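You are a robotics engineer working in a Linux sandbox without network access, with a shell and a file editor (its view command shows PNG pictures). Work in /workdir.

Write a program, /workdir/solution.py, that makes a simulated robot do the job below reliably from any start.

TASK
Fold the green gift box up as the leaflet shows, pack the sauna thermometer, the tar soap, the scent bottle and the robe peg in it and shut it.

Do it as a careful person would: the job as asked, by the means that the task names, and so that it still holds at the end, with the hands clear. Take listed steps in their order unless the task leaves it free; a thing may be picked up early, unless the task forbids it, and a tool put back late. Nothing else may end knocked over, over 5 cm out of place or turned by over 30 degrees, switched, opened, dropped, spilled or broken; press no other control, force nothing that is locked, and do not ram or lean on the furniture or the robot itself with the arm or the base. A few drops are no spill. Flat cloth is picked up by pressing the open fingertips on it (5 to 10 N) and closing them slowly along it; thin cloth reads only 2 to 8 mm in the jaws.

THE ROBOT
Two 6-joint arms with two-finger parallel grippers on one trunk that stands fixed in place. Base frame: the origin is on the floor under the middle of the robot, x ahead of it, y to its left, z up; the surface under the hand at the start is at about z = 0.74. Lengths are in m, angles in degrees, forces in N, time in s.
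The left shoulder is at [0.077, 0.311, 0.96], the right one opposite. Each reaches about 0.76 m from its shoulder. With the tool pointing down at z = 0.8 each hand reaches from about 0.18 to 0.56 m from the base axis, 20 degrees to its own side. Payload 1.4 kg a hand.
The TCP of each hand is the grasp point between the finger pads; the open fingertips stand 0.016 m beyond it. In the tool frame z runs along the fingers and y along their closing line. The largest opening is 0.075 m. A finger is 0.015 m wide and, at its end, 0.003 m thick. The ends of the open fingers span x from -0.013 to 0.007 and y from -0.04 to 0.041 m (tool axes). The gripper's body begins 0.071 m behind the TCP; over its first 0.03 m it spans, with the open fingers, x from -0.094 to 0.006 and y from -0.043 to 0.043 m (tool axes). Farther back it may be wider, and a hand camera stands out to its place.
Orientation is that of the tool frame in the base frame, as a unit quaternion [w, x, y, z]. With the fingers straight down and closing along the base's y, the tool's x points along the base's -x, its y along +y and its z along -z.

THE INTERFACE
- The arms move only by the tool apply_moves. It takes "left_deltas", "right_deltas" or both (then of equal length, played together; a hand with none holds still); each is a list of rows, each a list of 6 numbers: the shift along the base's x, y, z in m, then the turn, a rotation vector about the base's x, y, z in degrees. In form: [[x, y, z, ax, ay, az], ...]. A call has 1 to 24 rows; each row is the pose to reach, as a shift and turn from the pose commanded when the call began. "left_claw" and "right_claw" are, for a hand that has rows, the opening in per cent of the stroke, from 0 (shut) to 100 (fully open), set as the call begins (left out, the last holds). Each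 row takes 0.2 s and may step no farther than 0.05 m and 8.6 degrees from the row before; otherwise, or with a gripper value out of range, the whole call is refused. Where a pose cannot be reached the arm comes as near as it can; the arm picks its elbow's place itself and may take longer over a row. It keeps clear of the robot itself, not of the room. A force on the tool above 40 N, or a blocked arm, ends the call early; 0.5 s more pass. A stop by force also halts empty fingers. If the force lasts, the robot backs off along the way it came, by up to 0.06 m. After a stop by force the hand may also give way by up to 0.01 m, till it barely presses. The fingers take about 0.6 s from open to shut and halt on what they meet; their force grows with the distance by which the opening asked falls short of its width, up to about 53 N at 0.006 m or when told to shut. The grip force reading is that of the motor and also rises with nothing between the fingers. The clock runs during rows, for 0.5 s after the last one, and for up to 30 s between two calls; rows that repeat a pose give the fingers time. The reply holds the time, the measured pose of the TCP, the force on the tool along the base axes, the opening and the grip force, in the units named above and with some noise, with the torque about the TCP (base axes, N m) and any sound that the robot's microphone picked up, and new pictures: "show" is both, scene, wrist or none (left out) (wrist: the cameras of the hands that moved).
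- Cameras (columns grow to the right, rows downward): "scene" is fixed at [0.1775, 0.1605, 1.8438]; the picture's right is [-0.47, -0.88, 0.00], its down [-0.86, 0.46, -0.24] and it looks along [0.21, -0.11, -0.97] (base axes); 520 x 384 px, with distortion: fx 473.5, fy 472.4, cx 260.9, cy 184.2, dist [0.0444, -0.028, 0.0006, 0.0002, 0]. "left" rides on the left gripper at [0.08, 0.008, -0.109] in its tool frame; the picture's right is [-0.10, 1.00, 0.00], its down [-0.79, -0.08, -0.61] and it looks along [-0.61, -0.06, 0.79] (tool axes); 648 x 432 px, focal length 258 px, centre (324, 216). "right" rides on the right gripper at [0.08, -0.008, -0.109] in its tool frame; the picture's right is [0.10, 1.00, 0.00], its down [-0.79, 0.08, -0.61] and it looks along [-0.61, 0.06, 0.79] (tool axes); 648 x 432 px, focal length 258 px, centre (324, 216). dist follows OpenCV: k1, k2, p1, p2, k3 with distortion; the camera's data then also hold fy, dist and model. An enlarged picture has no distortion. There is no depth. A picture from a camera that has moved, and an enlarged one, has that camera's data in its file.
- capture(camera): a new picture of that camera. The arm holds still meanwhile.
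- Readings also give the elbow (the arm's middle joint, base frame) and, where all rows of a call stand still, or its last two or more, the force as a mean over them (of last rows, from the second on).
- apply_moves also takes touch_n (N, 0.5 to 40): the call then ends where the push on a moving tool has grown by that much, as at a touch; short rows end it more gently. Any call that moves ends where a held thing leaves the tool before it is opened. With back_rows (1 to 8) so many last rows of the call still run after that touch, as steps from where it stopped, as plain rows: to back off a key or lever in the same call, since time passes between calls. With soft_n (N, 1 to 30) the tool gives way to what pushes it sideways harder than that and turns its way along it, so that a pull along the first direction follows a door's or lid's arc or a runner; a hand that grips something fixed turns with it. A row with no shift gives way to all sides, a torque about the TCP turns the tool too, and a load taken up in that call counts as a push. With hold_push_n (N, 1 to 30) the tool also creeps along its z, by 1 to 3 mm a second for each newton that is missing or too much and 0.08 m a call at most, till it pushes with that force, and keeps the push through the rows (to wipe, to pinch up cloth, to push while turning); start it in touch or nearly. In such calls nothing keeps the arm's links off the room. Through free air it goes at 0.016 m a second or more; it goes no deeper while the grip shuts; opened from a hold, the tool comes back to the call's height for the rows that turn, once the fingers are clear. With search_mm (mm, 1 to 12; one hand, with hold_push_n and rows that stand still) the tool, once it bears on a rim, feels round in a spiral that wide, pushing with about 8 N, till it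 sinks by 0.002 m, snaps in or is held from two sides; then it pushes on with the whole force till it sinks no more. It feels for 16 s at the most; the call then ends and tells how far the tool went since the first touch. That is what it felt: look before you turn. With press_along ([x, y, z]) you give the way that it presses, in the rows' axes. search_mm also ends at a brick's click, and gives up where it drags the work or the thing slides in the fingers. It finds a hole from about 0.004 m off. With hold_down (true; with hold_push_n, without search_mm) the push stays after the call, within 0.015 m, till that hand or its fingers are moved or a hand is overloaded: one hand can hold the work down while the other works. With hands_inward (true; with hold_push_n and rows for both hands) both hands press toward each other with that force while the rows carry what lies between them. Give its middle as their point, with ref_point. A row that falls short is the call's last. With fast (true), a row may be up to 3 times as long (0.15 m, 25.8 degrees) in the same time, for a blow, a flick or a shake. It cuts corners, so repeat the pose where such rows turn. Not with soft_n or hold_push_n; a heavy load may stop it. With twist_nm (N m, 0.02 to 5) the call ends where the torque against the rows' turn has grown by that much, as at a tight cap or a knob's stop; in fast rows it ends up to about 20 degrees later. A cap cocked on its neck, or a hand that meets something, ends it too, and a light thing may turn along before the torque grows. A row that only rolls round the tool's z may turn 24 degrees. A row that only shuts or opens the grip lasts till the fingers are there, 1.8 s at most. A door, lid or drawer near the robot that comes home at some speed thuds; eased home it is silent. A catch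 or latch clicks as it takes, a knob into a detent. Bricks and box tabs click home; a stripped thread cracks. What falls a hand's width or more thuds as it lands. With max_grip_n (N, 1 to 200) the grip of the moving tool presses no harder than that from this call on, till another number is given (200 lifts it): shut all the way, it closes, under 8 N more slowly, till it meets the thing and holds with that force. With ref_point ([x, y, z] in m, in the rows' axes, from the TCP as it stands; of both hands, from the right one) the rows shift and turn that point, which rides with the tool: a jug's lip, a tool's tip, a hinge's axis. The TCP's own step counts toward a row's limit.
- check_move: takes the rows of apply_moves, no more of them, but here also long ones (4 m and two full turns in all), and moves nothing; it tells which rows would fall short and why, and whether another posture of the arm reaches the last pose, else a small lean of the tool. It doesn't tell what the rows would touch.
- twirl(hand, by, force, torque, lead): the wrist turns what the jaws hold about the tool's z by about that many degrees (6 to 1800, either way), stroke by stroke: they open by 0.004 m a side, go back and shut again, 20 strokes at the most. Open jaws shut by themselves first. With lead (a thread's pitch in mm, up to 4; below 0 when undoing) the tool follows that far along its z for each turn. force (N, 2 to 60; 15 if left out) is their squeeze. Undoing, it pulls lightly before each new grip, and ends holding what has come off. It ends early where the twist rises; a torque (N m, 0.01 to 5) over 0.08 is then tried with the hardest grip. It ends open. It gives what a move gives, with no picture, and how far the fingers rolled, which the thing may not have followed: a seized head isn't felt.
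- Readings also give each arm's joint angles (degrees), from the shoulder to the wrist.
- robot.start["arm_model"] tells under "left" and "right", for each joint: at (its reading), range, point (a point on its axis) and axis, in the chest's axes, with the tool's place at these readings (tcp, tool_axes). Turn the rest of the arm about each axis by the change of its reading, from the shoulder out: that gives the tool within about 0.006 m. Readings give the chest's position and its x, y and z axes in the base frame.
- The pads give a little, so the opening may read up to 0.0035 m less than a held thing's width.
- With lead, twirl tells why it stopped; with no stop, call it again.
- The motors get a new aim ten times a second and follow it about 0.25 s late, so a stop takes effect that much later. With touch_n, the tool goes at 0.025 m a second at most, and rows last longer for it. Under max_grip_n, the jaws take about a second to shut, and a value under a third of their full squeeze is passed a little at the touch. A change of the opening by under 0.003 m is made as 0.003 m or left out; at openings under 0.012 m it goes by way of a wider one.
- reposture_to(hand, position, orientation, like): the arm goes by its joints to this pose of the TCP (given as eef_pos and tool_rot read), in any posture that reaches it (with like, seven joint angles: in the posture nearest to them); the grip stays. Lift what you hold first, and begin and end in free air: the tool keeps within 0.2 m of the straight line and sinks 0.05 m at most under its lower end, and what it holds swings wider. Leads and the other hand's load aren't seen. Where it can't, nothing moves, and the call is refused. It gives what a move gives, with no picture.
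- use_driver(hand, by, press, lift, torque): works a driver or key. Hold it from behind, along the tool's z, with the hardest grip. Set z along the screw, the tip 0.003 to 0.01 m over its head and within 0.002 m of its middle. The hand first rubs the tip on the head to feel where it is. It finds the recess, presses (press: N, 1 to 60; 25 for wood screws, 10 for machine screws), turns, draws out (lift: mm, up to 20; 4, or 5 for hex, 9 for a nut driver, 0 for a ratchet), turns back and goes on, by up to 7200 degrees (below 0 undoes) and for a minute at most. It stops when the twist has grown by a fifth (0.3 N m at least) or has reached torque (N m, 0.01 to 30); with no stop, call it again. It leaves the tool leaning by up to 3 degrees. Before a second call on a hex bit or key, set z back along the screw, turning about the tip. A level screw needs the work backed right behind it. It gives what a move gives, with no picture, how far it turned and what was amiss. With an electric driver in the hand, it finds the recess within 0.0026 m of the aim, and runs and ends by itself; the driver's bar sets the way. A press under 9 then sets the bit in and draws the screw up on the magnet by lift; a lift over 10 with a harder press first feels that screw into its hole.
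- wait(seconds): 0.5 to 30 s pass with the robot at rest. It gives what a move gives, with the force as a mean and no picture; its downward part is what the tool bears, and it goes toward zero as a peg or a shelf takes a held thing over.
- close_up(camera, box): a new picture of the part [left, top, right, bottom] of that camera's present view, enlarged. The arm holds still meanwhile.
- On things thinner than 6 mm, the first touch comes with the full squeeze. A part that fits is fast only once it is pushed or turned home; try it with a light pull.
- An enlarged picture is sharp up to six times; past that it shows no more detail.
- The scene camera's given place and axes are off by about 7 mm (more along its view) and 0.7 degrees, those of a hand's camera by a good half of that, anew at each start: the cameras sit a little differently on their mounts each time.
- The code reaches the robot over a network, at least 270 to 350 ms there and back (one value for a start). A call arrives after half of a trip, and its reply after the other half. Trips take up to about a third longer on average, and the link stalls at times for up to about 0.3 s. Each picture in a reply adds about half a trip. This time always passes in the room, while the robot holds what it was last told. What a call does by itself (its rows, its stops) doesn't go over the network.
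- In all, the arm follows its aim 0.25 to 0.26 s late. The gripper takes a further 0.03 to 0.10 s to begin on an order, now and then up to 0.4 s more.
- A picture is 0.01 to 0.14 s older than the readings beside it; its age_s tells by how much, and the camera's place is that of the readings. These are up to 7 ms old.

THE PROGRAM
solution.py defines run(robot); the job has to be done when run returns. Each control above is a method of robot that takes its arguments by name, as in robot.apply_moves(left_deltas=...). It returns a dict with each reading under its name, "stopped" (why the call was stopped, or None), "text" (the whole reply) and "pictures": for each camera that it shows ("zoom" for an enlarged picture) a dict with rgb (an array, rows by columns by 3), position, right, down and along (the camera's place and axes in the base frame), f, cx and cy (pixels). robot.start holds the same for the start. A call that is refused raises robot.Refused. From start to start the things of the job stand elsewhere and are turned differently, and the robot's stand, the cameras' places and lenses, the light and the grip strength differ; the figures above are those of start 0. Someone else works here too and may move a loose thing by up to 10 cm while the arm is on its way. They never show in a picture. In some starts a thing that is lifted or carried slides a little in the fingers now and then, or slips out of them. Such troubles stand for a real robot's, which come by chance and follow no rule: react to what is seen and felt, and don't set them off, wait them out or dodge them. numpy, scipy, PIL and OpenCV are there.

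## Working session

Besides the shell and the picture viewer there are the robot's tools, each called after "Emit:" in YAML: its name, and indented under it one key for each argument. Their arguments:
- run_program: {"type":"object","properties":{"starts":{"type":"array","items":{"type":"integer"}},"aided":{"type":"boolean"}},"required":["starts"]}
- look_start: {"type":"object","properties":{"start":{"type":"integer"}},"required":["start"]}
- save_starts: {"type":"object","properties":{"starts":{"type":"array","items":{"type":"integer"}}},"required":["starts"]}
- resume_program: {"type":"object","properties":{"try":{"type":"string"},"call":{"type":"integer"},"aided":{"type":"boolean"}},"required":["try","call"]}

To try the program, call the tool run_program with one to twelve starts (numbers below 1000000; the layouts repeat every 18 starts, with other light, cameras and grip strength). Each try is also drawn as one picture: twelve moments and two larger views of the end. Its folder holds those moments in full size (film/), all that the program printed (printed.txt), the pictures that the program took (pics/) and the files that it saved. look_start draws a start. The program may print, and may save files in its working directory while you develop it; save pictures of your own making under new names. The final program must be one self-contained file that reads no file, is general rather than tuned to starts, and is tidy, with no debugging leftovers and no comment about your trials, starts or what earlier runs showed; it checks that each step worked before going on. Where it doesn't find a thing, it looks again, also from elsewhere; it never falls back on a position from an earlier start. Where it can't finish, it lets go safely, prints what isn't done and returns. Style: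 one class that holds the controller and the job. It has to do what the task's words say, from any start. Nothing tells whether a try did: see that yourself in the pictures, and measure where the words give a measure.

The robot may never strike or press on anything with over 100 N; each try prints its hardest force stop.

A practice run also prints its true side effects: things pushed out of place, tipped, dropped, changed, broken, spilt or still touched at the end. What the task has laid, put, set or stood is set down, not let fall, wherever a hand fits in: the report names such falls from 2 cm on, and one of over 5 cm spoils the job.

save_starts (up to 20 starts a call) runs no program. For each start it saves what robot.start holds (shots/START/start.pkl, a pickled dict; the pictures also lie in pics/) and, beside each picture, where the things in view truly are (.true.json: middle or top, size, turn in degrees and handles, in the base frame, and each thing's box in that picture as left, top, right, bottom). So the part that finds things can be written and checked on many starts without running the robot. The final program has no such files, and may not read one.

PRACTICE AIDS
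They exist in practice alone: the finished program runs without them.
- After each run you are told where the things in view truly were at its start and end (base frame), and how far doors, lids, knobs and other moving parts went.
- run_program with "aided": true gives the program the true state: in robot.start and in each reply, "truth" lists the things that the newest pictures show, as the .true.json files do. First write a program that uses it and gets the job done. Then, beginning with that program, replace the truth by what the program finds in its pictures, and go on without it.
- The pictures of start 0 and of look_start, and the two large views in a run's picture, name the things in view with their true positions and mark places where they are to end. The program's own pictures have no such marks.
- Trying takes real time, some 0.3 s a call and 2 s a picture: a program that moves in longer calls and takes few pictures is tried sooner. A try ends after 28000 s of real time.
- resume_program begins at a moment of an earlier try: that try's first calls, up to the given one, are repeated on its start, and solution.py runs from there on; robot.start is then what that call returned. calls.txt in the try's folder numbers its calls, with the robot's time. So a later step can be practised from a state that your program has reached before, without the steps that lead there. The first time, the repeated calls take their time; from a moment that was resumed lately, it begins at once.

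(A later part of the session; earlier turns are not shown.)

Emit:
run_program:
  starts: [182,184,185,186,187,189,192,193,194]
  aided: true

```text
start 182: the program ran to its end; ended at 1272 s after 539 calls; force stops 0; side effects: none; picture: runs/111_start182/film.png
truly, at the start (base frame, m): green gift box middle [0.35, 0.085, 0.741], turned 165.0 degrees; sauna thermometer middle [0.409, 0.457, 0.752], turned -136.0 degrees; green gift box inside top [0.349, 0.083, 0.743], turned 165.0 degrees; tar soap middle [0.53, 0.381, 0.752], turned 133.0 degrees; scent bottle middle [0.516, -0.092, 0.752], turned -89.0 degrees; robe peg middle [0.389, -0.323, 0.755], turned -73.0 degrees; green gift box lid middle [0.297, -0.115, 0.741], turned to 0.0 degrees (shut 90.0, open 0.0); green gift box back wall middle [0.323, -0.017, 0.741], turned to -0.0 degrees (shut 90.0, open 0.0); green gift box right lid wing middle [0.185, -0.088, 0.741], turned to 0.0 degrees (shut 90.0, open 0.0); green gift box right front ear middle [0.255, 0.221, 0.741], turned to -0.0 degrees (shut 90.0, open 0.0); green gift box wall top middle [0.383, 0.214, 0.741], turned to -0.0 degrees (shut 90.0, open 0.0); green gift box inner wall middle [0.39, 0.24, 0.741], turned to -0.0 degrees (shut 90.0, open 0.0); green gift box right back ear middle [0.201, 0.015, 0.741], turned to 0.0 degrees (shut 90.0, open 0.0); green gift box front wall middle [0.376, 0.187, 0.741], turned to -0.0 degrees (shut 90.0, open 0.0); green gift box lid flap middle [0.273, -0.207, 0.741], turned to 0.0 degrees (shut 90.0, open 0.0); green gift box left lid wing middle [0.408, -0.147, 0.741], turned to 0.0 degrees (shut 90.0, open 0.0)
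truly, at the end (base frame, m): green gift box middle [0.357, 0.009, 0.741], turned -179.0 degrees; green gift box inside top [0.357, 0.007, 0.743], turned -179.0 degrees; green gift box wall top middle [0.356, 0.087, 0.79], turned to 90.2 degrees (shut 90.0, open 0.0); green gift box back wall middle [0.359, -0.074, 0.766], turned to 87.6 degrees (shut 90.0, open 0.0); green gift box front wall middle [0.356, 0.09, 0.766], turned to 89.4 degrees (shut 90.0, open 0.0); green gift box inner wall middle [0.356, 0.083, 0.766], turned to 88.9 degrees (shut 90.0, open 0.0); green gift box lid flap middle [0.356, 0.079, 0.763], turned to 84.8 degrees (shut 90.0, open 0.0); green gift box left back ear middle [0.433, -0.069, 0.765], turned to 89.5 degrees (shut 90.0, open 0.0); green gift box lid middle [0.357, 0.002, 0.786], turned to 94.9 degrees (shut 90.0, open 0.0)
truly, parts that move: green gift box lid turns from 90 (shut) to 0 (open) degrees: 0 at the start, -0.4 to 94.9 on the way, 94.9 at the end; green gift box back wall turns from 90 (shut) to 0 (open) degrees: -0 at the start, -1.5 to 90.6 on the way, 87.6 at the end; green gift box right lid wing turns from 90 (shut) to 0 (open) degrees: 0 at the start, 0 to 167.8 on the way, 96.2 at the end; green gift box right front ear turns from 90 (shut) to 0 (open) degrees: -0 at the start, -76.9 to 163 on the way, 89.6 at the end; green gift box wall top turns from 90 (shut) to 0 (open) degrees: -0 at the start, -0.3 to 98 on the way, 90.2 at the end; green gift box inner wall turns from 90 (shut) to 0 (open) degrees: -0 at the start, -0 to 108.6 on the way, 88.9 at the end; green gift box right back ear turns from 90 (shut) to 0 (open) degrees: 0 at the start, -76.8 to 161.6 on the way, 89.5 at the end; green gift box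 front wall turns from 90 (shut) to 0 (open) degrees: -0 at the start, -1.6 to 90.6 on the way, 89.4 at the end

start 184: the program ran to its end; ended at 1260 s after 545 calls; force stops 1, the hardest at 40 N; side effects: none; picture: runs/111_start184/film.png
truly, at the start (base frame, m): green gift box middle [0.392, -0.123, 0.741], turned 171.0 degrees; sauna thermometer middle [0.467, 0.199, 0.752], turned -40.0 degrees; green gift box inside top [0.392, -0.125, 0.743], turned 171.0 degrees; tar soap middle [0.35, 0.219, 0.752], turned 15.0 degrees; scent bottle middle [0.566, -0.317, 0.752], turned 102.0 degrees; robe peg middle [0.469, -0.534, 0.755], turned 0.0 degrees; green gift box right front ear middle [0.284, 0.002, 0.741], turned to -0.0 degrees (shut 90.0, open 0.0); green gift box right side middle [0.268, -0.104, 0.741], turned to 0.0 degrees (shut 90.0, open 0.0); green gift box lid middle [0.361, -0.327, 0.741], turned to 0.0 degrees (shut 90.0, open 0.0); green gift box front wall middle [0.408, -0.019, 0.741], turned to -0.0 degrees (shut 90.0, open 0.0); green gift box wall top middle [0.412, 0.008, 0.741], turned to -0.0 degrees (shut 90.0, open 0.0); green gift box back wall middle [0.376, -0.228, 0.741], turned to -0.0 degrees (shut 90.0, open 0.0); green gift box inner wall middle [0.416, 0.035, 0.741], turned to -0.0 degrees (shut 90.0, open 0.0); green gift box right lid wing middle [0.246, -0.313, 0.741], turned to 0.0 degrees (shut 90.0, open 0.0); green gift box right back ear middle [0.252, -0.208, 0.741], turned to 0.0 degrees (shut 90.0, open 0.0); green gift box lid flap middle [0.347, -0.422, 0.741], turned to 0.0 degrees (shut 90.0, open 0.0)
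truly, at the end (base frame, m): green gift box middle [0.353, 0.02, 0.741], turned -177.0 degrees; green gift box wall top middle [0.348, 0.098, 0.79], turned to 80.7 degrees (shut 90.0, open 0.0); green gift box front wall middle [0.348, 0.101, 0.766], turned to 89.5 degrees (shut 90.0, open 0.0); green gift box back wall middle [0.358, -0.063, 0.766], turned to 87.6 degrees (shut 90.0, open 0.0); green gift box inner wall middle [0.348, 0.094, 0.767], turned to 98.3 degrees (shut 90.0, open 0.0); green gift box lid flap middle [0.349, 0.09, 0.763], turned to 84.8 degrees (shut 90.0, open 0.0); green gift box left back ear middle [0.432, -0.054, 0.765], turned to 89.5 degrees (shut 90.0, open 0.0); green gift box lid middle [0.353, 0.013, 0.786], turned to 94.9 degrees (shut 90.0, open 0.0)
truly, parts that move: green gift box right front ear turns from 90 (shut) to 0 (open) degrees: -0 at the start, -75.6 to 161 on the way, 89.6 at the end; green gift box right side turns from 90 (shut) to 0 (open) degrees: 0 at the start, 0 to 160 on the way, 90.6 at the end; green gift box lid turns from 90 (shut) to 0 (open) degrees: 0 at the start, -0.4 to 94.9 on the way, 94.9 at the end; green gift box front wall turns from 90 (shut) to 0 (open) degrees: -0 at the start, -1.4 to 90.6 on the way, 89.5 at the end; green gift box wall top turns from 90 (shut) to 0 (open) degrees: -0 at the start, -0.3 to 98 on the way, 80.7 at the end; green gift box back wall turns from 90 (shut) to 0 (open) degrees: -0 at the start, -1.5 to 90.5 on the way, 87.6 at the end; green gift box inner wall turns from 90 (shut) to 0 (open) degrees: -0 at the start, -0.3 to 110.4 on the way, 98.3 at the end; green gift box right lid wing turns from 90 (shut) to 0 (open) degrees: 0 at the start, 0 to 163.2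 on the way, 94.1 at the end

start 185: the program ran to its end; ended at 1194 s after 511 calls; force stops 0; side effects: none; picture: runs/111_start185/film.png
truly, at the start (base frame, m): green gift box middle [0.439, 0.141, 0.741], turned 165.0 degrees; sauna thermometer middle [0.452, 0.487, 0.752], turned 131.0 degrees; green gift box inside top [0.438, 0.139, 0.743], turned 165.0 degrees; tar soap middle [0.348, 0.497, 0.752], turned -70.0 degrees; scent bottle middle [0.321, -0.305, 0.752], turned -9.0 degrees; robe peg middle [0.514, -0.332, 0.755], turned -39.0 degrees; green gift box right lid wing middle [0.272, -0.03, 0.741], turned to 0.0 degrees (shut 90.0, open 0.0); green gift box lid middle [0.384, -0.058, 0.741], turned to 0.0 degrees (shut 90.0, open 0.0); green gift box lid flap middle [0.358, -0.151, 0.741], turned to 0.0 degrees (shut 90.0, open 0.0); green gift box right front ear middle [0.346, 0.278, 0.741], turned to -0.0 degrees (shut 90.0, open 0.0); green gift box right side middle [0.318, 0.174, 0.741], turned to 0.0 degrees (shut 90.0, open 0.0); green gift box right back ear middle [0.29, 0.073, 0.741], turned to 0.0 degrees (shut 90.0, open 0.0); green gift box back wall middle [0.411, 0.039, 0.741], turned to -0.0 degrees (shut 90.0, open 0.0); green gift box front wall middle [0.467, 0.243, 0.741], turned to -0.0 degrees (shut 90.0, open 0.0); green gift box wall top middle [0.474, 0.269, 0.741], turned to -0.0 degrees (shut 90.0, open 0.0); green gift box inner wall middle [0.481, 0.295, 0.741], turned to -0.0 degrees (shut 90.0, open 0.0)
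truly, at the end (base frame, m): green gift box middle [0.363, 0.002, 0.741], turned 179.0 degrees; green gift box inside top [0.363, 0.0, 0.743], turned 179.0 degrees; green gift box wall top middle [0.363, 0.08, 0.789], turned to 94.4 degrees (shut 90.0, open 0.0); green gift box front wall middle [0.364, 0.083, 0.766], turned to 89.4 degrees (shut 90.0, open 0.0); green gift box back wall middle [0.362, -0.081, 0.766], turned to 87.5 degrees (shut 90.0, open 0.0); green gift box inner wall middle [0.363, 0.076, 0.765], turned to 84.7 degrees (shut 90.0, open 0.0); green gift box lid flap middle [0.363, 0.072, 0.763], turned to 84.9 degrees (shut 90.0, open 0.0); green gift box left back ear middle [0.436, -0.078, 0.765], turned to 89.4 degrees (shut 90.0, open 0.0); green gift box lid middle [0.363, -0.005, 0.786], turned to 94.8 degrees (shut 90.0, open 0.0)
truly, parts that move: green gift box right lid wing turns from 90 (shut) to 0 (open) degrees: 0 at the start, 0 to 162.4 on the way, 93.3 at the end; green gift box lid turns from 90 (shut) to 0 (open) degrees: 0 at the start, -0.3 to 94.9 on the way, 94.8 at the end; green gift box lid flap turns from 90 (shut) to 0 (open) degrees: 0 at the start, 0 to 122.6 on the way, 84.9 at the end; green gift box right front ear turns from 90 (shut) to 0 (open) degrees: -0 at the start, -75.3 to 163.3 on the way, 89.6 at the end; green gift box right side turns from 90 (shut) to 0 (open) degrees: 0 at the start, 0 to 159.9 on the way, 91.4 at the end; green gift box right back ear turns from 90 (shut) to 0 (open) degrees: 0 at the start, -75.2 to 162.6 on the way, 89.5 at the end; green gift box back wall turns from 90 (shut) to 0 (open) degrees: -0 at the start, -1.4 to 90.6 on the way, 87.5 at the end; green gift box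 front wall turns from 90 (shut) to 0 (open) degrees: -0 at the start, -1.1 to 90.6 on the way, 89.4 at the end

start 186: the program ran to its end; ended at 1381 s after 598 calls; force stops 0; side effects: none; picture: runs/111_start186/film.png
truly, at the start (base frame, m): green gift box middle [0.339, 0.028, 0.741], turned -161.0 degrees; sauna thermometer middle [0.472, 0.338, 0.752], turned 115.0 degrees; green gift box inside top [0.339, 0.026, 0.743], turned -161.0 degrees; tar soap middle [0.53, 0.205, 0.752], turned -64.0 degrees; scent bottle middle [0.543, -0.381, 0.752], turned 51.0 degrees; robe peg middle [0.35, -0.356, 0.755], turned -102.0 degrees; green gift box right back ear middle [0.255, -0.113, 0.741], turned to 0.0 degrees (shut 90.0, open 0.0); green gift box right lid wing middle [0.298, -0.208, 0.741], turned to 0.0 degrees (shut 90.0, open 0.0); green gift box back wall middle [0.373, -0.072, 0.741], turned to -0.0 degrees (shut 90.0, open 0.0); green gift box lid middle [0.406, -0.167, 0.741], turned to 0.0 degrees (shut 90.0, open 0.0); green gift box right side middle [0.22, -0.013, 0.741], turned to 0.0 degrees (shut 90.0, open 0.0); green gift box lid flap middle [0.438, -0.258, 0.741], turned to 0.0 degrees (shut 90.0, open 0.0); green gift box left lid wing middle [0.516, -0.132, 0.741], turned to 0.0 degrees (shut 90.0, open 0.0); green gift box left back ear middle [0.492, -0.031, 0.741], turned to 0.0 degrees (shut 90.0, open 0.0); green gift box right front ear middle [0.185, 0.088, 0.741], turned to -0.0 degrees (shut 90.0, open 0.0); green gift box left side middle [0.457, 0.069, 0.741], turned to 0.0 degrees (shut 90.0, open 0.0)
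truly, at the end (base frame, m): green gift box middle [0.35, 0.01, 0.741], turned 180.0 degrees; green gift box inside top [0.35, 0.008, 0.743], turned 180.0 degrees; green gift box wall top middle [0.35, 0.088, 0.79], turned to 80.2 degrees (shut 90.0, open 0.0); green gift box front wall middle [0.35, 0.091, 0.766], turned to 89.5 degrees (shut 90.0, open 0.0); green gift box inner wall middle [0.35, 0.084, 0.767], turned to 98.9 degrees (shut 90.0, open 0.0); green gift box lid flap middle [0.35, 0.08, 0.763], turned to 84.9 degrees (shut 90.0, open 0.0); green gift box back wall middle [0.35, -0.073, 0.766], turned to 87.6 degrees (shut 90.0, open 0.0); green gift box left back ear middle [0.424, -0.069, 0.765], turned to 89.5 degrees (shut 90.0, open 0.0); green gift box lid middle [0.35, 0.003, 0.786], turned to 94.8 degrees (shut 90.0, open 0.0); green gift box right side middle [0.249, 0.01, 0.766], turned to 91.4 degrees (shut 90.0, open 0.0)
truly, parts that move: green gift box right back ear turns from 90 (shut) to 0 (open) degrees: 0 at the start, -77.5 to 162.1 on the way, 89.5 at the end; green gift box right lid wing turns from 90 (shut) to 0 (open) degrees: 0 at the start, 0 to 170.7 on the way, 97.9 at the end; green gift box back wall turns from 90 (shut) to 0 (open) degrees: -0 at the start, -1.5 to 90.5 on the way, 87.6 at the end; green gift box lid turns from 90 (shut) to 0 (open) degrees: 0 at the start, -0.4 to 94.9 on the way, 94.8 at the end; green gift box right side turns from 90 (shut) to 0 (open) degrees: 0 at the start, 0 to 160.6 on the way, 91.4 at the end; green gift box lid flap turns from 90 (shut) to 0 (open) degrees: 0 at the start, 0 to 124.4 on the way, 84.9 at the end; green gift box left lid wing turns from 90 (shut) to 0 (open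) degrees: 0 at the start, 0 to 164.5 on the way, 94.5 at the end; green gift box left back ear turns from 90 (shut) to 0 (open) degrees: 0 at the start, -74.8 to 158.9 on the way, 89.5 at the end

start 187: the program ran to its end; ended at 1350 s after 578 calls; force stops 0; side effects: none; picture: runs/111_start187/film.png
truly, at the start (base frame, m): green gift box middle [0.347, 0.041, 0.741], turned -173.0 degrees; sauna thermometer middle [0.426, 0.403, 0.752], turned -173.0 degrees; green gift box inside top [0.347, 0.039, 0.743], turned -173.0 degrees; tar soap middle [0.326, 0.31, 0.752], turned -125.0 degrees; scent bottle middle [0.332, -0.353, 0.752], turned 179.0 degrees; robe peg middle [0.576, -0.272, 0.755], turned 136.0 degrees; green gift box wall top middle [0.331, 0.173, 0.741], turned to -0.0 degrees (shut 90.0, open 0.0); green gift box front wall middle [0.334, 0.146, 0.741], turned to -0.0 degrees (shut 90.0, open 0.0); green gift box inner wall middle [0.328, 0.2, 0.741], turned to -0.0 degrees (shut 90.0, open 0.0); green gift box left front ear middle [0.459, 0.162, 0.741], turned to -0.0 degrees (shut 90.0, open 0.0); green gift box left side middle [0.471, 0.056, 0.741], turned to 0.0 degrees (shut 90.0, open 0.0); green gift box right front ear middle [0.21, 0.133, 0.741], turned to -0.0 degrees (shut 90.0, open 0.0); green gift box right side middle [0.222, 0.027, 0.741], turned to 0.0 degrees (shut 90.0, open 0.0); green gift box back wall middle [0.359, -0.064, 0.741], turned to -0.0 degrees (shut 90.0, open 0.0); green gift box lid flap middle [0.381, -0.259, 0.741], turned to 0.0 degrees (shut 90.0, open 0.0); green gift box left back ear middle [0.483, -0.049, 0.741], turned to 0.0 degrees (shut 90.0, open 0.0)
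truly, at the end (base frame, m): green gift box middle [0.364, -0.002, 0.741], turned 180.0 degrees; green gift box inside top [0.364, -0.004, 0.743], turned 180.0 degrees; green gift box wall top middle [0.365, 0.077, 0.789], turned to 93.4 degrees (shut 90.0, open 0.0); green gift box back wall middle [0.364, -0.085, 0.766], turned to 87.6 degrees (shut 90.0, open 0.0); green gift box front wall middle [0.365, 0.08, 0.766], turned to 89.4 degrees (shut 90.0, open 0.0); green gift box inner wall middle [0.365, 0.073, 0.766], turned to 85.8 degrees (shut 90.0, open 0.0); green gift box lid flap middle [0.365, 0.068, 0.763], turned to 84.8 degrees (shut 90.0, open 0.0); green gift box left back ear middle [0.439, -0.081, 0.765], turned to 89.4 degrees (shut 90.0, open 0.0); green gift box lid middle [0.364, -0.009, 0.786], turned to 94.9 degrees (shut 90.0, open 0.0)
truly, parts that move: green gift box wall top turns from 90 (shut) to 0 (open) degrees: -0 at the start, -0.2 to 97.7 on the way, 93.4 at the end; green gift box front wall turns from 90 (shut) to 0 (open) degrees: -0 at the start, -1.3 to 90.6 on the way, 89.4 at the end; green gift box inner wall turns from 90 (shut) to 0 (open) degrees: -0 at the start, -0.6 to 109.3 on the way, 85.8 at the end; green gift box left front ear turns from 90 (shut) to 0 (open) degrees: -0 at the start, -72.6 to 163 on the way, 89.6 at the end; green gift box left side turns from 90 (shut) to 0 (open) degrees: 0 at the start, 0 to 159.2 on the way, 90 at the end; green gift box right front ear turns from 90 (shut) to 0 (open) degrees: -0 at the start, -76 to 162.8 on the way, 89.6 at the end; green gift box right side turns from 90 (shut) to 0 (open) degrees: 0 at the start, 0 to 160.1 on the way, 90.9 at the end; green gift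 box back wall turns from 90 (shut) to 0 (open) degrees: -0 at the start, -1.4 to 90.6 on the way, 87.6 at the end

start 189: the program ran to its end; ended at 1224 s after 522 calls; force stops 0; side effects: none; picture: runs/111_start189/film.png
truly, at the start (base frame, m): green gift box middle [0.319, -0.081, 0.741], turned -179.0 degrees; sauna thermometer middle [0.419, 0.393, 0.752], turned -154.0 degrees; green gift box inside top [0.319, -0.083, 0.743], turned -179.0 degrees; tar soap middle [0.307, 0.306, 0.752], turned -5.0 degrees; scent bottle middle [0.532, -0.308, 0.752], turned -69.0 degrees; robe peg middle [0.352, -0.49, 0.755], turned -126.0 degrees; green gift box back wall middle [0.322, -0.187, 0.741], turned to -0.0 degrees (shut 90.0, open 0.0); green gift box wall top middle [0.316, 0.052, 0.741], turned to -0.0 degrees (shut 90.0, open 0.0); green gift box front wall middle [0.317, 0.025, 0.741], turned to -0.0 degrees (shut 90.0, open 0.0); green gift box inner wall middle [0.315, 0.079, 0.741], turned to 0.0 degrees (shut 90.0, open 0.0); green gift box lid middle [0.325, -0.287, 0.741], turned to 0.0 degrees (shut 90.0, open 0.0); green gift box right front ear middle [0.191, 0.023, 0.741], turned to -0.0 degrees (shut 90.0, open 0.0); green gift box left back ear middle [0.447, -0.183, 0.741], turned to 0.0 degrees (shut 90.0, open 0.0); green gift box left lid wing middle [0.44, -0.288, 0.741], turned to 0.0 degrees (shut 90.0, open 0.0); green gift box right back ear middle [0.197, -0.19, 0.741], turned to 0.0 degrees (shut 90.0, open 0.0); green gift box right lid wing middle [0.209, -0.293, 0.741], turned to 0.0 degrees (shut 90.0, open 0.0)
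truly, at the end (base frame, m): green gift box middle [0.341, 0.006, 0.741], turned -179.0 degrees; green gift box inside top [0.341, 0.005, 0.743], turned -179.0 degrees; green gift box wall top middle [0.34, 0.085, 0.79], turned to 81.0 degrees (shut 90.0, open 0.0); green gift box front wall middle [0.34, 0.088, 0.766], turned to 89.5 degrees (shut 90.0, open 0.0); green gift box inner wall middle [0.34, 0.081, 0.767], turned to 98.1 degrees (shut 90.0, open 0.0); green gift box lid flap middle [0.34, 0.077, 0.764], turned to 85.1 degrees (shut 90.0, open 0.0); green gift box back wall middle [0.343, -0.076, 0.766], turned to 87.6 degrees (shut 90.0, open 0.0); green gift box lid middle [0.341, -0.001, 0.787], turned to 94.6 degrees (shut 90.0, open 0.0)
truly, parts that move: green gift box back wall turns from 90 (shut) to 0 (open) degrees: -0 at the start, -1.5 to 90.5 on the way, 87.6 at the end; green gift box wall top turns from 90 (shut) to 0 (open) degrees: -0 at the start, -0.3 to 97.3 on the way, 81 at the end; green gift box front wall turns from 90 (shut) to 0 (open) degrees: -0 at the start, -1 to 90.6 on the way, 89.5 at the end; green gift box inner wall turns from 90 (shut) to 0 (open) degrees: 0 at the start, -0.6 to 111.9 on the way, 98.1 at the end; green gift box lid turns from 90 (shut) to 0 (open) degrees: 0 at the start, -0.3 to 94.9 on the way, 94.6 at the end; green gift box right front ear turns from 90 (shut) to 0 (open) degrees: -0 at the start, -76.5 to 162 on the way, 89.6 at the end; green gift box left back ear turns from 90 (shut) to 0 (open) degrees: 0 at the start, -75.5 to 158.8 on the way, 89.5 at the end; green gift box left lid wing turns from 90 (shut) to 0 (open) degrees: 0 at the start, 0 to 172 on the way, 99.1 at the end

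start 192: the program ran to its end; ended at 1218 s after 518 calls; force stops 0; side effects: none; picture: runs/111_start192/film.png
truly, at the start (base frame, m): green gift box middle [0.404, 0.191, 0.741], turned -172.0 degrees; sauna thermometer middle [0.599, 0.398, 0.752], turned 109.0 degrees; green gift box inside top [0.404, 0.189, 0.743], turned -172.0 degrees; tar soap middle [0.409, 0.433, 0.752], turned -102.0 degrees; scent bottle middle [0.44, -0.223, 0.752], turned 104.0 degrees; robe peg middle [0.558, -0.327, 0.755], turned 171.0 degrees; green gift box right lid wing middle [0.318, -0.033, 0.741], turned to 0.0 degrees (shut 90.0, open 0.0); green gift box right back ear middle [0.294, 0.069, 0.741], turned to 0.0 degrees (shut 90.0, open 0.0); green gift box lid middle [0.432, -0.014, 0.741], turned to 0.0 degrees (shut 90.0, open 0.0); green gift box back wall middle [0.419, 0.086, 0.741], turned to -0.0 degrees (shut 90.0, open 0.0); green gift box lid flap middle [0.445, -0.109, 0.741], turned to 0.0 degrees (shut 90.0, open 0.0); green gift box right side middle [0.28, 0.174, 0.741], turned to 0.0 degrees (shut 90.0, open 0.0); green gift box inner wall middle [0.383, 0.349, 0.741], turned to -0.0 degrees (shut 90.0, open 0.0); green gift box wall top middle [0.386, 0.323, 0.741], turned to -0.0 degrees (shut 90.0, open 0.0); green gift box right front ear middle [0.265, 0.28, 0.741], turned to -0.0 degrees (shut 90.0, open 0.0); green gift box left lid wing middle [0.547, -0.001, 0.741], turned to 0.0 degrees (shut 90.0, open 0.0)
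truly, at the end (base frame, m): green gift box middle [0.368, 0.0, 0.741], turned 180.0 degrees; green gift box wall top middle [0.369, 0.078, 0.79], turned to 81.0 degrees (shut 90.0, open 0.0); green gift box front wall middle [0.369, 0.081, 0.766], turned to 89.5 degrees (shut 90.0, open 0.0); green gift box back wall middle [0.367, -0.083, 0.766], turned to 87.6 degrees (shut 90.0, open 0.0); green gift box inner wall middle [0.369, 0.074, 0.767], turned to 98.0 degrees (shut 90.0, open 0.0); green gift box lid flap middle [0.369, 0.07, 0.763], turned to 84.8 degrees (shut 90.0, open 0.0); green gift box left front ear middle [0.441, 0.077, 0.765], turned to 89.6 degrees (shut 90.0, open 0.0); green gift box left back ear middle [0.442, -0.08, 0.765], turned to 89.4 degrees (shut 90.0, open 0.0); green gift box lid middle [0.368, -0.008, 0.786], turned to 94.9 degrees (shut 90.0, open 0.0)
truly, parts that move: green gift box right lid wing turns from 90 (shut) to 0 (open) degrees: 0 at the start, 0 to 164.3 on the way, 94 at the end; green gift box right back ear turns from 90 (shut) to 0 (open) degrees: 0 at the start, -72.9 to 158.9 on the way, 89.5 at the end; green gift box lid turns from 90 (shut) to 0 (open) degrees: 0 at the start, -0.3 to 94.9 on the way, 94.9 at the end; green gift box back wall turns from 90 (shut) to 0 (open) degrees: -0 at the start, -1.3 to 90.5 on the way, 87.6 at the end; green gift box lid flap turns from 90 (shut) to 0 (open) degrees: 0 at the start, 0 to 119.3 on the way, 84.8 at the end; green gift box right side turns from 90 (shut) to 0 (open) degrees: 0 at the start, 0 to 159.2 on the way, 91.3 at the end; green gift box inner wall turns from 90 (shut) to 0 (open) degrees: -0 at the start, -1.3 to 110.6 on the way, 98 at the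 end; green gift box wall top turns from 90 (shut) to 0 (open) degrees: -0 at the start, -0.3 to 96.6 on the way, 81 at the end

start 193: the program ran to its end; ended at 1222 s after 516 calls; force stops 0; side effects: none; picture: runs/111_start193/film.png
truly, at the start (base frame, m): green gift box middle [0.316, -0.011, 0.741], turned 172.0 degrees; sauna thermometer middle [0.388, 0.331, 0.752], turned 103.0 degrees; green gift box inside top [0.316, -0.013, 0.743], turned 172.0 degrees; tar soap middle [0.252, 0.268, 0.752], turned -169.0 degrees; scent bottle middle [0.36, -0.403, 0.752], turned -164.0 degrees; robe peg middle [0.615, -0.389, 0.755], turned 8.0 degrees; green gift box lid middle [0.287, -0.216, 0.741], turned to 0.0 degrees (shut 90.0, open 0.0); green gift box left lid wing middle [0.401, -0.235, 0.741], turned to 0.0 degrees (shut 90.0, open 0.0); green gift box back wall middle [0.301, -0.116, 0.741], turned to -0.0 degrees (shut 90.0, open 0.0); green gift box left back ear middle [0.426, -0.134, 0.741], turned to 0.0 degrees (shut 90.0, open 0.0); green gift box lid flap middle [0.273, -0.311, 0.741], turned to 0.0 degrees (shut 90.0, open 0.0); green gift box right front ear middle [0.208, 0.113, 0.741], turned to -0.0 degrees (shut 90.0, open 0.0); green gift box right lid wing middle [0.172, -0.202, 0.741], turned to 0.0 degrees (shut 90.0, open 0.0); green gift box front wall middle [0.332, 0.093, 0.741], turned to -0.0 degrees (shut 90.0, open 0.0); green gift box left side middle [0.441, -0.029, 0.741], turned to 0.0 degrees (shut 90.0, open 0.0); green gift box wall top middle [0.335, 0.12, 0.741], turned to -0.0 degrees (shut 90.0, open 0.0)
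truly, at the end (base frame, m): green gift box middle [0.348, 0.001, 0.741], turned 180.0 degrees; sauna thermometer middle [0.398, -0.007, 0.755], turned -91.0 degrees; green gift box inside top [0.348, -0.001, 0.743], turned 180.0 degrees; tar soap middle [0.337, -0.025, 0.755], turned 89.0 degrees; scent bottle middle [0.286, -0.001, 0.755], turned -90.0 degrees; robe peg middle [0.612, -0.388, 0.755], turned 8.0 degrees; green gift box wall top middle [0.349, 0.079, 0.79], turned to 81.7 degrees (shut 90.0, open 0.0); green gift box inner wall middle [0.349, 0.075, 0.767], turned to 97.3 degrees (shut 90.0, open 0.0); green gift box front wall middle [0.349, 0.083, 0.766], turned to 89.5 degrees (shut 90.0, open 0.0); green gift box lid flap middle [0.347, -0.292, 0.758], turned to 57.7 degrees (shut 90.0, open 0.0); green gift box right side middle [0.247, 0.001, 0.766], turned to 91.5 degrees (shut 90.0, open 0.0); green gift box left side middle [0.45, 0.0, 0.766], turned to 90.3 degrees (shut 90.0, open 0.0); green gift box lid middle [0.347, -0.206, 0.742], turned to -0.0 degrees (shut 90.0, open 0.0); green gift box left lid wing middle [0.441, -0.209, 0.76], turned to 99.8 degrees (shut 90.0, open 0.0); green gift box right lid wing middle [0.252, -0.208, 0.76], turned to 97.0 degrees (shut 90.0, open 0.0); green gift box right back ear middle [0.274, -0.076, 0.765], turned to 91.2 degrees (shut 90.0, open 0.0)
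truly, parts that move: green gift box lid turns from 90 (shut) to 0 (open) degrees: 0 at the start, -0.2 to 1.2 on the way, -0 at the end; green gift box left lid wing turns from 90 (shut) to 0 (open) degrees: 0 at the start, 0 to 172 on the way, 99.8 at the end; green gift box back wall turns from 90 (shut) to 0 (open) degrees: -0 at the start, -1.5 to 0.3 on the way, 0 at the end; green gift box left back ear turns from 90 (shut) to 0 (open) degrees: 0 at the start, -73.8 to 160.2 on the way, 89.7 at the end; green gift box lid flap turns from 90 (shut) to 0 (open) degrees: 0 at the start, 0 to 102.6 on the way, 57.7 at the end; green gift box right front ear turns from 90 (shut) to 0 (open) degrees: -0 at the start, -77.2 to 160.8 on the way, 89.6 at the end; green gift box right lid wing turns from 90 (shut) to 0 (open) degrees: 0 at the start, 0 to 167.9 on the way, 97 at the end; green gift box front wall turns from 90 (shut) to 0 (open) degrees: -0 at the start, -1 to 90.7 on the way, 89.5 at the end
sol.Unfinished: the robe peg is not packed

start 194: the program ran to its end; ended at 259 s after 113 calls; force stops 0; side effects: none; picture: runs/111_start194/film.png
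truly, at the start (base frame, m): green gift box middle [0.365, -0.029, 0.741], turned -174.0 degrees; sauna thermometer middle [0.694, 0.162, 0.752], turned 120.0 degrees; green gift box inside top [0.365, -0.031, 0.743], turned -174.0 degrees; tar soap middle [0.257, 0.306, 0.752], turned -16.0 degrees; scent bottle middle [0.486, -0.429, 0.752], turned 154.0 degrees; robe peg middle [0.285, -0.439, 0.755], turned 101.0 degrees; green gift box front wall middle [0.354, 0.076, 0.742], turned to 0.0 degrees (shut 90.0, open 0.0); green gift box wall top middle [0.351, 0.103, 0.742], turned to 0.0 degrees (shut 90.0, open 0.0); green gift box lid middle [0.386, -0.234, 0.742], turned to -0.0 degrees (shut 90.0, open 0.0); green gift box inner wall middle [0.348, 0.13, 0.742], turned to 0.0 degrees (shut 90.0, open 0.0); green gift box back wall middle [0.376, -0.134, 0.741], turned to 0.0 degrees (shut 90.0, open 0.0); green gift box right lid wing middle [0.272, -0.25, 0.741], turned to 0.0 degrees (shut 90.0, open 0.0); green gift box right front ear middle [0.229, 0.064, 0.742], turned to 0.0 degrees (shut 90.0, open 0.0); green gift box right back ear middle [0.251, -0.147, 0.741], turned to 0.0 degrees (shut 90.0, open 0.0); green gift box lid flap middle [0.396, -0.33, 0.742], turned to 0.0 degrees (shut 90.0, open 0.0); green gift box right side middle [0.24, -0.042, 0.741], turned to 0.0 degrees (shut 90.0, open 0.0)
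truly, at the end (base frame, m): green gift box middle [0.365, -0.029, 0.741], turned -174.0 degrees; sauna thermometer middle [0.694, 0.162, 0.752], turned 120.0 degrees; green gift box inside top [0.365, -0.031, 0.743], turned -174.0 degrees; tar soap middle [0.225, 0.216, 0.752], turned -16.0 degrees; scent bottle middle [0.486, -0.429, 0.752], turned 154.0 degrees; robe peg middle [0.285, -0.439, 0.755], turned 101.0 degrees; green gift box lid flap middle [0.396, -0.33, 0.742], turned to 0.0 degrees (shut 90.0, open 0.0); green gift box right lid wing middle [0.272, -0.25, 0.741], turned to 0.0 degrees (shut 90.0, open 0.0); green gift box lid middle [0.386, -0.234, 0.742], turned to -0.0 degrees (shut 90.0, open 0.0); green gift box right back ear middle [0.251, -0.147, 0.741], turned to 0.0 degrees (shut 90.0, open 0.0); green gift box left lid wing middle [0.501, -0.225, 0.742], turned to 0.0 degrees (shut 90.0, open 0.0); green gift box inner wall middle [0.348, 0.13, 0.742], turned to 0.0 degrees (shut 90.0, open 0.0); green gift box back wall middle [0.376, -0.134, 0.741], turned to 0.0 degrees (shut 90.0, open 0.0); green gift box wall top middle [0.351, 0.103, 0.742], turned to 0.0 degrees (shut 90.0, open 0.0); green gift box front wall middle [0.354, 0.076, 0.742], turned to 0.0 degrees (shut 90.0, open 0.0); green gift box right front ear middle [0.229, 0.064, 0.742], turned to 0.0 degrees (shut 90.0, open 0.0)
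truly, parts that move: green gift box front wall turns from 90 (shut) to 0 (open) degrees: 0 at the start, 0 to 0 on the way, 0 at the end; green gift box wall top turns from 90 (shut) to 0 (open) degrees: 0 at the start, 0 to 0 on the way, 0 at the end; green gift box lid turns from 90 (shut) to 0 (open) degrees: -0 at the start, -0 to -0 on the way, -0 at the end; green gift box inner wall turns from 90 (shut) to 0 (open) degrees: 0 at the start, 0 to 0 on the way, 0 at the end; green gift box back wall turns from 90 (shut) to 0 (open) degrees: 0 at the start, 0 to 0 on the way, 0 at the end; green gift box right lid wing turns from 90 (shut) to 0 (open) degrees: 0 at the start, 0 to 0 on the way, 0 at the end; green gift box right front ear turns from 90 (shut) to 0 (open) degrees: 0 at the start, 0 to 0 on the way, 0 at the end; green gift box right back ear turns from 90 (shut) to 0 (open) degrees: 0 at the start, 0 to 0 on the way, 0 at the end
sol.Unfinished: the tar soap is nowhere to be seen
```

```bash
cd /workdir; tools/sm 111; tools/wl 111_start193 450 520 | grep -v " carr\| set_\| brin" | cut -c1-150; tools/wl 111_start194 60 120 | grep -v " carr\| set_\| brin"| cut -c1-150; grep -h slip runs/111*/log.txt | sed 's/.*slip//' | tr '\n' ' '; ls -la runs/111_start193
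```

```text
== 111_start182 s0@62 s1@102 s2@105 s3@145 s4@180 s5@223 s6@264 s7@315 s8@351 s9@386 s10@409 s11@419 s12@436 s13@469 s14@486 s15@503 s16@538 s17@539 end@539 
[440 1050s] TROUBLE the tar soap is not in the fingers | bring:1293>carry:1239
== 111_start184 s0@60 s1@111 s2@114 s3@162 s4@212 s5@255 s6@286 s7@337 s8@373 s9@408 s10@431 s11@441 s12@458 s13@475 s14@492 s15@509 s16@544 s17@545 end@545 
[91 230s] TROUBLE stopped in row 3 (left hand): the held thing left the tool | bring:1293>carry:1242>send:560
[177 420s] TROUBLE stopped in row 1 (right hand): the force on the tool passed its limit at 40 N (the readings are from after the stop) | fold:1445>nip:1365>send:560
== 111_start185 s0@62 s1@88 s2@91 s3@131 s4@167 s5@210 s6@251 s7@302 s8@338 s9@373 s10@396 s11@406 s12@423 s13@441 s14@458 s15@475 s16@510 s17@511 end@511 
== 111_start186 s0@63 s1@176 s2@179 s3@219 s4@255 s5@298 s6@339 s7@390 s8@426 s9@461 s10@484 s11@494 s12@511 s13@528 s14@545 s15@562 s16@597 s17@598 end@598 
[67 190s] TROUBLE the robe peg is not in the fingers | bring:1293>carry:1239
[109 264s] TROUBLE the tar soap is seen in another place each time | bring:1289
[124 292s] TROUBLE the tar soap is seen in another place each time | bring:1289
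[139 320s] TROUBLE the tar soap is seen in another place each time | bring:1289
== 111_start187 s0@61 s1@113 s2@116 s3@156 s4@192 s5@235 s6@276 s7@327 s8@362 s9@397 s10@420 s11@430 s12@447 s13@508 s14@525 s15@542 s16@577 s17@578 end@578 
[451 1066s] TROUBLE the tar soap is not in the fingers | bring:1293>carry:1239
== 111_start189 s0@61 s1@100 s2@103 s3@144 s4@179 s5@222 s6@263 s7@314 s8@350 s9@385 s10@408 s11@418 s12@434 s13@451 s14@469 s15@486 s16@521 s17@522 end@522 
== 111_start192 s0@64 s1@77 s2@80 s3@120 s4@155 s5@198 s6@239 s7@290 s8@325 s9@360 s10@383 s11@393 s12@431 s13@449 s14@466 s15@482 s16@517 s17@518 end@518 
[396 943s] TROUBLE a pose is out of the left hand's reach | bring:1293>carry:1236>move:530
== 111_start193 s0@64 s1@103 s2@106 s3@146 s4@181 s5@224 s6@265 s7@316 s8@352 s9@387 s10@410 s11@420 s12@437 s13@454 s14@471 end@516 
sol.Unfinished: the robe peg is not packed
== 111_start194 s0@61 end@113 
[65 178s] TROUBLE the tar soap is not in the fingers | bring:1293>carry:1239
sol.Unfinished: the tar soap is nowhere to be seen
451 1067s] thing r soap 1 0.89 err -1,-1,1 at 0.34,-0.02 tilt 0
454 1073s] seen 0.350,0.002,180 e-1,0,-0.0 
454 1073s] MARK s13
456 1079s] thing bottle 1 0.86 err 0,4,-1 at 0.36,-0.44 tilt 0
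462 1094s] thing bottle 1 0.75 err 2,0,-4 at 0.29,-0.00 tilt 1
462 1094s] slip [-1.2 1. 0. ]
468 1104s] thing bottle 1 0.98 err -1,0,1 at 0.29,0.00 tilt 0
471 1110s] seen 0.350,0.002,180 e-1,0,-0.0 
471 1110s] MARK s14
473 1117s] thing be peg 1 0.73 err -1,-5,-8 at 0.62,-0.39 tilt 0
474 pull30 b[1 0] r[0 1 2]w0
475 pull31 b[1 0] r[0 0 0]w0
477 1127s] thing be peg 1 0.80 err -11,-4,-8 at 0.61,-0.39 tilt 0
480 1132s] seen 0.350,0.002,180 e-1,0,0.0 
482 1139s] thing be peg 1 0.73 err -3,-4,-8 at 0.62,-0.39 tilt 0
483 pull30 b[1 0] r[0 1 1]w0
484 pull31 b[1 0] r[-1 -1 0]w0
486 1149s] thing be peg 1 0.80 err -10,-5,-8 at 0.61,-0.39 tilt 0
489 1155s] seen 0.350,0.002,180 e-1,0,0.0 
491 1161s] thing be peg 1 0.72 err -2,-4,-8 at 0.62,-0.39 tilt 0
492 pull30 b[1 0] r[0 1 1]w0
493 pull31 b[1 0] r[0 1 1]w0
495 1171s] thing be peg 1 0.80 err -9,-4,-8 at 0.61,-0.39 tilt 0
498 1177s] seen 0.350,0.002,180 e-1,0,-0.0 
500 1183s] thing be peg 1 0.72 err -1,-3,-8 at 0.62,-0.39 tilt 0
501 pull30 b[1 0] r[0 1 1]w0
502 pull31 b[1 0] r[0 0 1]w0
504 1193s] thing be peg 1 0.80 err -9,-4,-8 at 0.61,-0.39 tilt 0
507 1199s] seen 0.350,0.002,180 e-1,0,-0.0 
509 1205s] thing be peg 1 0.73 err -2,-5,-8 at 0.61,-0.39 tilt 0
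510 pull30 b[1 0] r[1 1 1]w0
511 pull31 b[1 0] r[2 0 0]w0
513 1215s] thing be peg 1 0.80 err -10,-4,-8 at 0.61,-0.39 tilt 0
516 1221s] seen 0.350,0.002,180 e-1,0,0.0 
516 1221s] Traceback (most recent call last):
516 1221s] MARK end
61 137s] cal 20 20 [2.9 5.4 5.9]
61 137s] align [ 2.3291 -0.1825] 0.51
61 137s] cal 20 20 [2.9 5.5 5.9]
61 137s] align [ 2.4828 -0.1951] 0.5
61 137s] cal 20 20 [2.9 5.4 5.9]
61 137s] align [ 2.4783 -0.2188] 0.5
61 137s] thing ometer 8 0.79 err 21,9,1 at 0.68,0.18 tilt 0
61 137s] thing r soap 8 0.77 err -8,4,-1 at 0.25,0.31 tilt 0
61 137s] thing bottle 8 0.76 err 3,7,-0 at 0.49,-0.43 tilt 0
61 137s] thing be peg 8 0.93 err -3,1,-102 at 0.29,-0.44 tilt 0
61 137s] MARK s0
63 170s] thing r soap 1 0.78 err -5,2,-1 at 0.25,0.31 tilt 0
65 178s] TROUBLE the tar soap is not in the fingers | attempt:1728><lambda>:1316>bring:1293>carry:1239
66 let_16 b[0 0] l[2 -1 -2]w20
67 let_19 b[0 0] l[1 -1 2]w20
68 let_16 b[0 0] r[1 0 2]w20
69 let_19 b[0 0] r[1 -2 2]w20
74 191s] thing r soap 1 0.54 
86 209s] thing r soap 8 0.63 
101 234s] thing r soap 10 0.63 
113 258s] thing r soap 8 0.63 
113 258s] Traceback (most recent call last):
113 258s] MARK end
 [0. 0. 0.]  [0. 0. 0.]  [ 2.1 -1.8  0. ]  [0. 0. 0.]  [0. 0. 0.]  [-0.2 -0.5  0. ]  [ 0.1 -1.   0. ]  [-0.7 -0.9  0. ]  [-1.5 -1.5  0. ]  [0. 0. 0.]  [0. 0. 0.]  [0. 0. 0.]  [-0.  -1.5  0. ]  [0. 0. 0.]  [0. 0. 0.]  [-2.2  0.9  0. ]  [0. 0. 0.]  [0. 0. 0.]  [-1.2 -0.5  0. ]  [0. 0. 0.]  [0. 0. 0.]  [ 0.8 -0.8  0. ]  [0. 0. 0.]  [0. 0. 0.]  [0. 0. 0.]  [-1.1 -1.8  0. ]  [0. 0. 0.]  [0. 0. 0.]  [0. 0. 0.]  [0. 0. 0.]  [-0.9 -0.1  0. ]  [0. 0. 0.]  [0. 0. 0.]  [0. 0. 0.]  [-2.  -1.7  0. ]  [0. 0. 0.]  [-1.4 -1.1  0. ]  [0. 0. 0.]  [0. 0. 0.]  [0. 0. 0.]  [0. 0. 0.]  [ 0.2 -0.2  0. ]  [-2.9 -0.3  0. ]  [ 0.2 -1.1  0. ]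  [0. 0. 0.]  [0. 0. 0.]  [ 0.2 -1.1  0. ]  [ 2.9 -2.7  0. ]  [ 0.5 -0.   0. ]  [0. 0. 0.]  [0. 0. 0.]  [0. 0. 0.]  [0. 0. 0.]  [-1.2  1.   0. ] total 46148
drwxr-xr-x   4 agent agent     4096 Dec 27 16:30 .
drwxr-xr-x 152 agent agent     4096 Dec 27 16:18 ..
-rw-r--r--   1 agent agent    11620 Jan  1  1970 calls.txt
-rw-r--r--   1 agent agent  1720009 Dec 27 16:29 end.pkl
drwxr-xr-x   2 agent agent     4096 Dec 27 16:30 film
-rw-r--r--   1 agent agent  1363074 Jan  1  1970 film.png
-rw-r--r--   1 agent agent    16242 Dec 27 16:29 log.txt
drwxr-xr-x   2 agent agent    12288 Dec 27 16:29 pics
-rw-r--r--   1 agent agent       43 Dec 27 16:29 printed.txt
-rw-r--r--   1 agent agent   915733 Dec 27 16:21 s0.pkl
-rw-r--r--   1 agent agent  1718745 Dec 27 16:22 s1.pkl
-rw-r--r--   1 agent agent  1720002 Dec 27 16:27 s10.pkl
-rw-r--r--   1 agent agent  1720028 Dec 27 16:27 s11.pkl
-rw-r--r--   1 agent agent  1720022 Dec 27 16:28 s12.pkl
-rw-r--r--   1 agent agent  1720021 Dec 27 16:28 s13.pkl
-rw-r--r--   1 agent agent  1720021 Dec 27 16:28 s14.pkl
-rw-r--r--   1 agent agent  1719810 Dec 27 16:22 s2.pkl
-rw-r--r--   1 agent agent  1719772 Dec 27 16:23 s3.pkl
-rw-r--r--   1 agent agent  1720006 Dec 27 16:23 s4.pkl
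-rw-r--r--   1 agent agent  1720112 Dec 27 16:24 s5.pkl
-rw-r--r--   1 agent agent  1720110 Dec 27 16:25 s6.pkl
-rw-r--r--   1 agent agent  1720001 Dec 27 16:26 s7.pkl
-rw-r--r--   1 agent agent  1719981 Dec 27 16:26 s8.pkl
-rw-r--r--   1 agent agent  1719994 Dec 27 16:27 s9.pkl
-rw-r--r--   1 agent agent 19104443 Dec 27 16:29 shots.pkl
-rw-r--r--   1 agent agent      114 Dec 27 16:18 solution.py
```

```bash
cd /workdir; f(){ tools/wl $1 $2 $3 | grep -v " carr\| set_\| brin\| let_\|align\|cal " | cut -c1-130; echo; }; f 111_start186 63 176; f 111_start184 60 112; f 111_start192 393 431; f 111_start187 447 508;  f 111_start182 436 469
```

```text
63 150s] thing ometer 8 0.84 err 7,3,0 at 0.47,0.34 tilt 0
63 150s] thing r soap 8 0.90 err -7,-0,-1 at 0.53,0.21 tilt 0
63 150s] thing bottle 8 0.73 err -5,0,1 at 0.54,-0.38 tilt 0
63 150s] thing be peg 8 0.89 err 6,-1,102 at 0.35,-0.36 tilt 0
63 150s] MARK s0
65 183s] thing be peg 1 0.90 err 3,0,102 at 0.35,-0.36 tilt 0
67 190s] TROUBLE the robe peg is not in the fingers | attempt:1728><lambda>:1316>bring:1293>carry:1239
76 204s] thing be peg 1 0.67 
88 223s] thing be peg 8 0.90 err 6,-2,98 at 0.26,-0.35 tilt 0
90 228s] thing be peg 1 0.88 err 3,-1,98 at 0.26,-0.34 tilt 0
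95 238s] thing be peg 1 0.58 
95 238s] slip [0. 0. 0.]
101 248s] thing be peg 1 0.91 err 4,-2,92 at 0.32,-0.42 tilt 0
103 253s] thing r soap 1 0.78 err -7,-29,-180 at 0.50,0.20 tilt 0
105 257s] thing r soap 1 0.80 err -5,0,-1 at 0.53,0.21 tilt 0
107 261s] thing r soap 1 0.78 err -6,-29,-179 at 0.50,0.20 tilt 0
109 264s] thing r soap 1 0.81 err -5,0,0 at 0.53,0.21 tilt 0
109 264s] TROUBLE the tar soap is seen in another place each time | attempt:1728><lambda>:1316>bring:1289
118 280s] thing r soap 1 0.77 err -6,-29,-180 at 0.50,0.20 tilt 0
120 284s] thing r soap 1 0.80 err -6,-0,0 at 0.53,0.21 tilt 0
122 288s] thing r soap 1 0.78 err -6,-29,-179 at 0.50,0.20 tilt 0
124 292s] thing r soap 1 0.80 err -5,0,0 at 0.53,0.21 tilt 0
124 292s] TROUBLE the tar soap is seen in another place each time | attempt:1728><lambda>:1316>bring:1289
133 308s] thing r soap 1 0.78 err -6,-29,-180 at 0.50,0.20 tilt 0
135 312s] thing r soap 1 0.81 err -5,0,0 at 0.53,0.21 tilt 0
137 316s] thing r soap 1 0.78 err -6,-29,-179 at 0.50,0.20 tilt 0
139 320s] thing r soap 1 0.80 err -6,-0,0 at 0.53,0.21 tilt 0
139 320s] TROUBLE the tar soap is seen in another place each time | attempt:1728><lambda>:1316>bring:1289
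148 336s] thing r soap 1 0.78 err -7,-29,-180 at 0.50,0.20 tilt 0
150 339s] thing r soap 1 0.80 err -6,-0,0 at 0.53,0.21 tilt 0
152 343s] thing r soap 1 0.78 err -6,1,0 at 0.53,0.21 tilt 0
157 356s] thing r soap 1 0.71 err -7,6,1 at 0.34,0.42 tilt 1
157 356s] slip [ 0.8 -0.8 0. ]
163 366s] thing r soap 1 0.86 err -4,7,0 at 0.34,0.42 tilt 0
165 371s] thing ometer 1 0.79 err 2,1,-1 at 0.47,0.34 tilt 0
170 384s] thing ometer 1 0.67 
170 384s] slip [0. 0. 0.]
176 394s] thing ometer 1 0.88 err -1,-8,1 at 0.36,0.58 tilt 0
176 394s] MARK s1

60 133s] thing ometer 8 0.82 err -7,3,1 at 0.47,0.18 tilt 0
60 133s] thing r soap 8 0.85 err -3,9,0 at 0.35,0.21 tilt 0
60 133s] thing bottle 8 0.77 err -3,7,-0 at 0.53,-0.35 tilt 0
60 133s] thing be peg 8 0.85 err -1,-4,3 at 0.43,-0.56 tilt 0
60 133s] MARK s0
62 168s] thing bottle 1 0.84 err -2,-2,-1 at 0.54,-0.35 tilt 0
67 181s] thing bottle 1 0.68 err 4,2,2 at 0.30,-0.56 tilt 1
67 181s] slip [-0.7 -0.9 0. ]
73 190s] thing bottle 1 0.86 err 2,4,-1 at 0.30,-0.56 tilt 0
75 195s] thing r soap 1 0.88 err -0,2,-0 at 0.36,0.20 tilt 0
80 207s] thing r soap 1 0.71 err -2,3,0 at 0.36,0.42 tilt 0
80 207s] slip [-1.5 -1.5 0. ]
86 216s] thing r soap 1 0.87 err -1,3,0 at 0.36,0.42 tilt 0
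88 221s] thing ometer 1 0.84 err -3,2,-0 at 0.47,0.18 tilt 0
91 230s] TEXT ['stopped in row 3 (left hand): the held thing left the tool; the commanded pose is now the measured one'] rows 3 <g
91 230s] TROUBLE stopped in row 3 (left hand): the held thing left the tool; the commanded pose is now the measured one | attempt:
100 244s] thing ometer 1 0.85 err -3,2,-1 at 0.47,0.18 tilt 0
105 257s] thing ometer 1 0.64 
105 257s] slip [0. 0. 0.]
111 266s] thing ometer 1 0.88 err 2,3,-1 at 0.50,0.47 tilt 0
111 266s] MARK s1

393 933s] seen 0.352,0.003,180 e1,1,0.1 
393 933s] MARK s11
396 943s] thing ometer 1 0.85 err 0,-6,3 at 0.59,0.41 tilt 0
396 943s] TROUBLE a pose is out of the left hand's reach | attempt:1728><lambda>:1329>bring:1293>carry:1236>go:563>move:530
406 961s] seen 0.352,0.003,180 e1,1,0.1 
408 967s] thing ometer 1 0.85 err -2,0,-1 at 0.58,0.40 tilt 0
409 pull30 b[-1 0] l[2 -3 -1]w0
410 pull31 b[-1 -1] l[1 0 -1]w0
412 977s] thing ometer 1 0.84 err -0,0,-0 at 0.51,0.33 tilt 0
415 983s] seen 0.352,0.003,180 e0,1,0.0 
417 989s] thing ometer 1 0.84 err -1,-1,1 at 0.51,0.33 tilt 0
422 1001s] thing ometer 1 0.52 
422 1001s] slip [0. 0. 0.]
428 1011s] thing ometer 1 0.86 err -7,-0,-2 at 0.40,-0.00 tilt 0
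431 1017s] seen 0.353,0.003,180 e-0,1,0.1 
431 1017s] MARK s12

447 1051s] seen 0.352,0.002,180 e-1,1,0.1 
447 1051s] MARK s12
449 1058s] thing r soap 1 0.85 err 0,-5,-0 at 0.28,0.54 tilt 0
451 1066s] TROUBLE the tar soap is not in the fingers | attempt:1728><lambda>:1329>bring:1293>carry:1239
461 1083s] seen 0.352,0.002,180 e-1,1,0.1 
463 1090s] thing r soap 1 0.55 
475 1109s] thing r soap 8 0.73 err -0,-6,-0 at 0.20,0.50 tilt 0
477 1120s] thing r soap 1 0.82 err 2,-6,-0 at 0.20,0.49 tilt 0
482 1131s] thing r soap 1 0.67 
482 1131s] slip [0. 0. 0.]
488 1140s] thing r soap 1 0.83 err 2,-7,0 at 0.26,0.54 tilt 0
491 1148s] seen 0.352,0.002,180 e-2,1,0.0 
493 1155s] thing r soap 1 0.84 err 1,-5,0 at 0.26,0.54 tilt 0
499 1171s] thing r soap 1 0.63 
499 1171s] slip [0. 0. 0.]
505 1181s] thing r soap 1 0.94 err -1,-2,1 at 0.34,-0.03 tilt 0
508 1187s] seen 0.352,0.002,180 e-1,1,0.1 
508 1187s] MARK s13

436 1035s] seen 0.351,0.001,180 e-1,0,0.1 
436 1035s] MARK s12
438 1042s] thing r soap 1 0.86 err 1,-8,1 at 0.32,0.58 tilt 0
440 1050s] TROUBLE the tar soap is not in the fingers | attempt:1728><lambda>:1329>bring:1293>carry:1239
450 1067s] seen 0.351,0.001,180 e-2,-0,0.1 
452 1074s] thing r soap 1 0.86 err 2,-7,1 at 0.38,0.56 tilt 0
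454 1078s] thing r soap 1 0.85 err 3,-8,-0 at 0.38,0.56 tilt 0
460 1095s] thing r soap 1 0.59 
460 1095s] slip [0. 0. 0.]
466 1105s] thing r soap 1 0.96 err -1,-2,0 at 0.34,-0.03 tilt 0
469 1110s] seen 0.351,0.001,180 e-2,-0,0.1 
469 1110s] MARK s13
```

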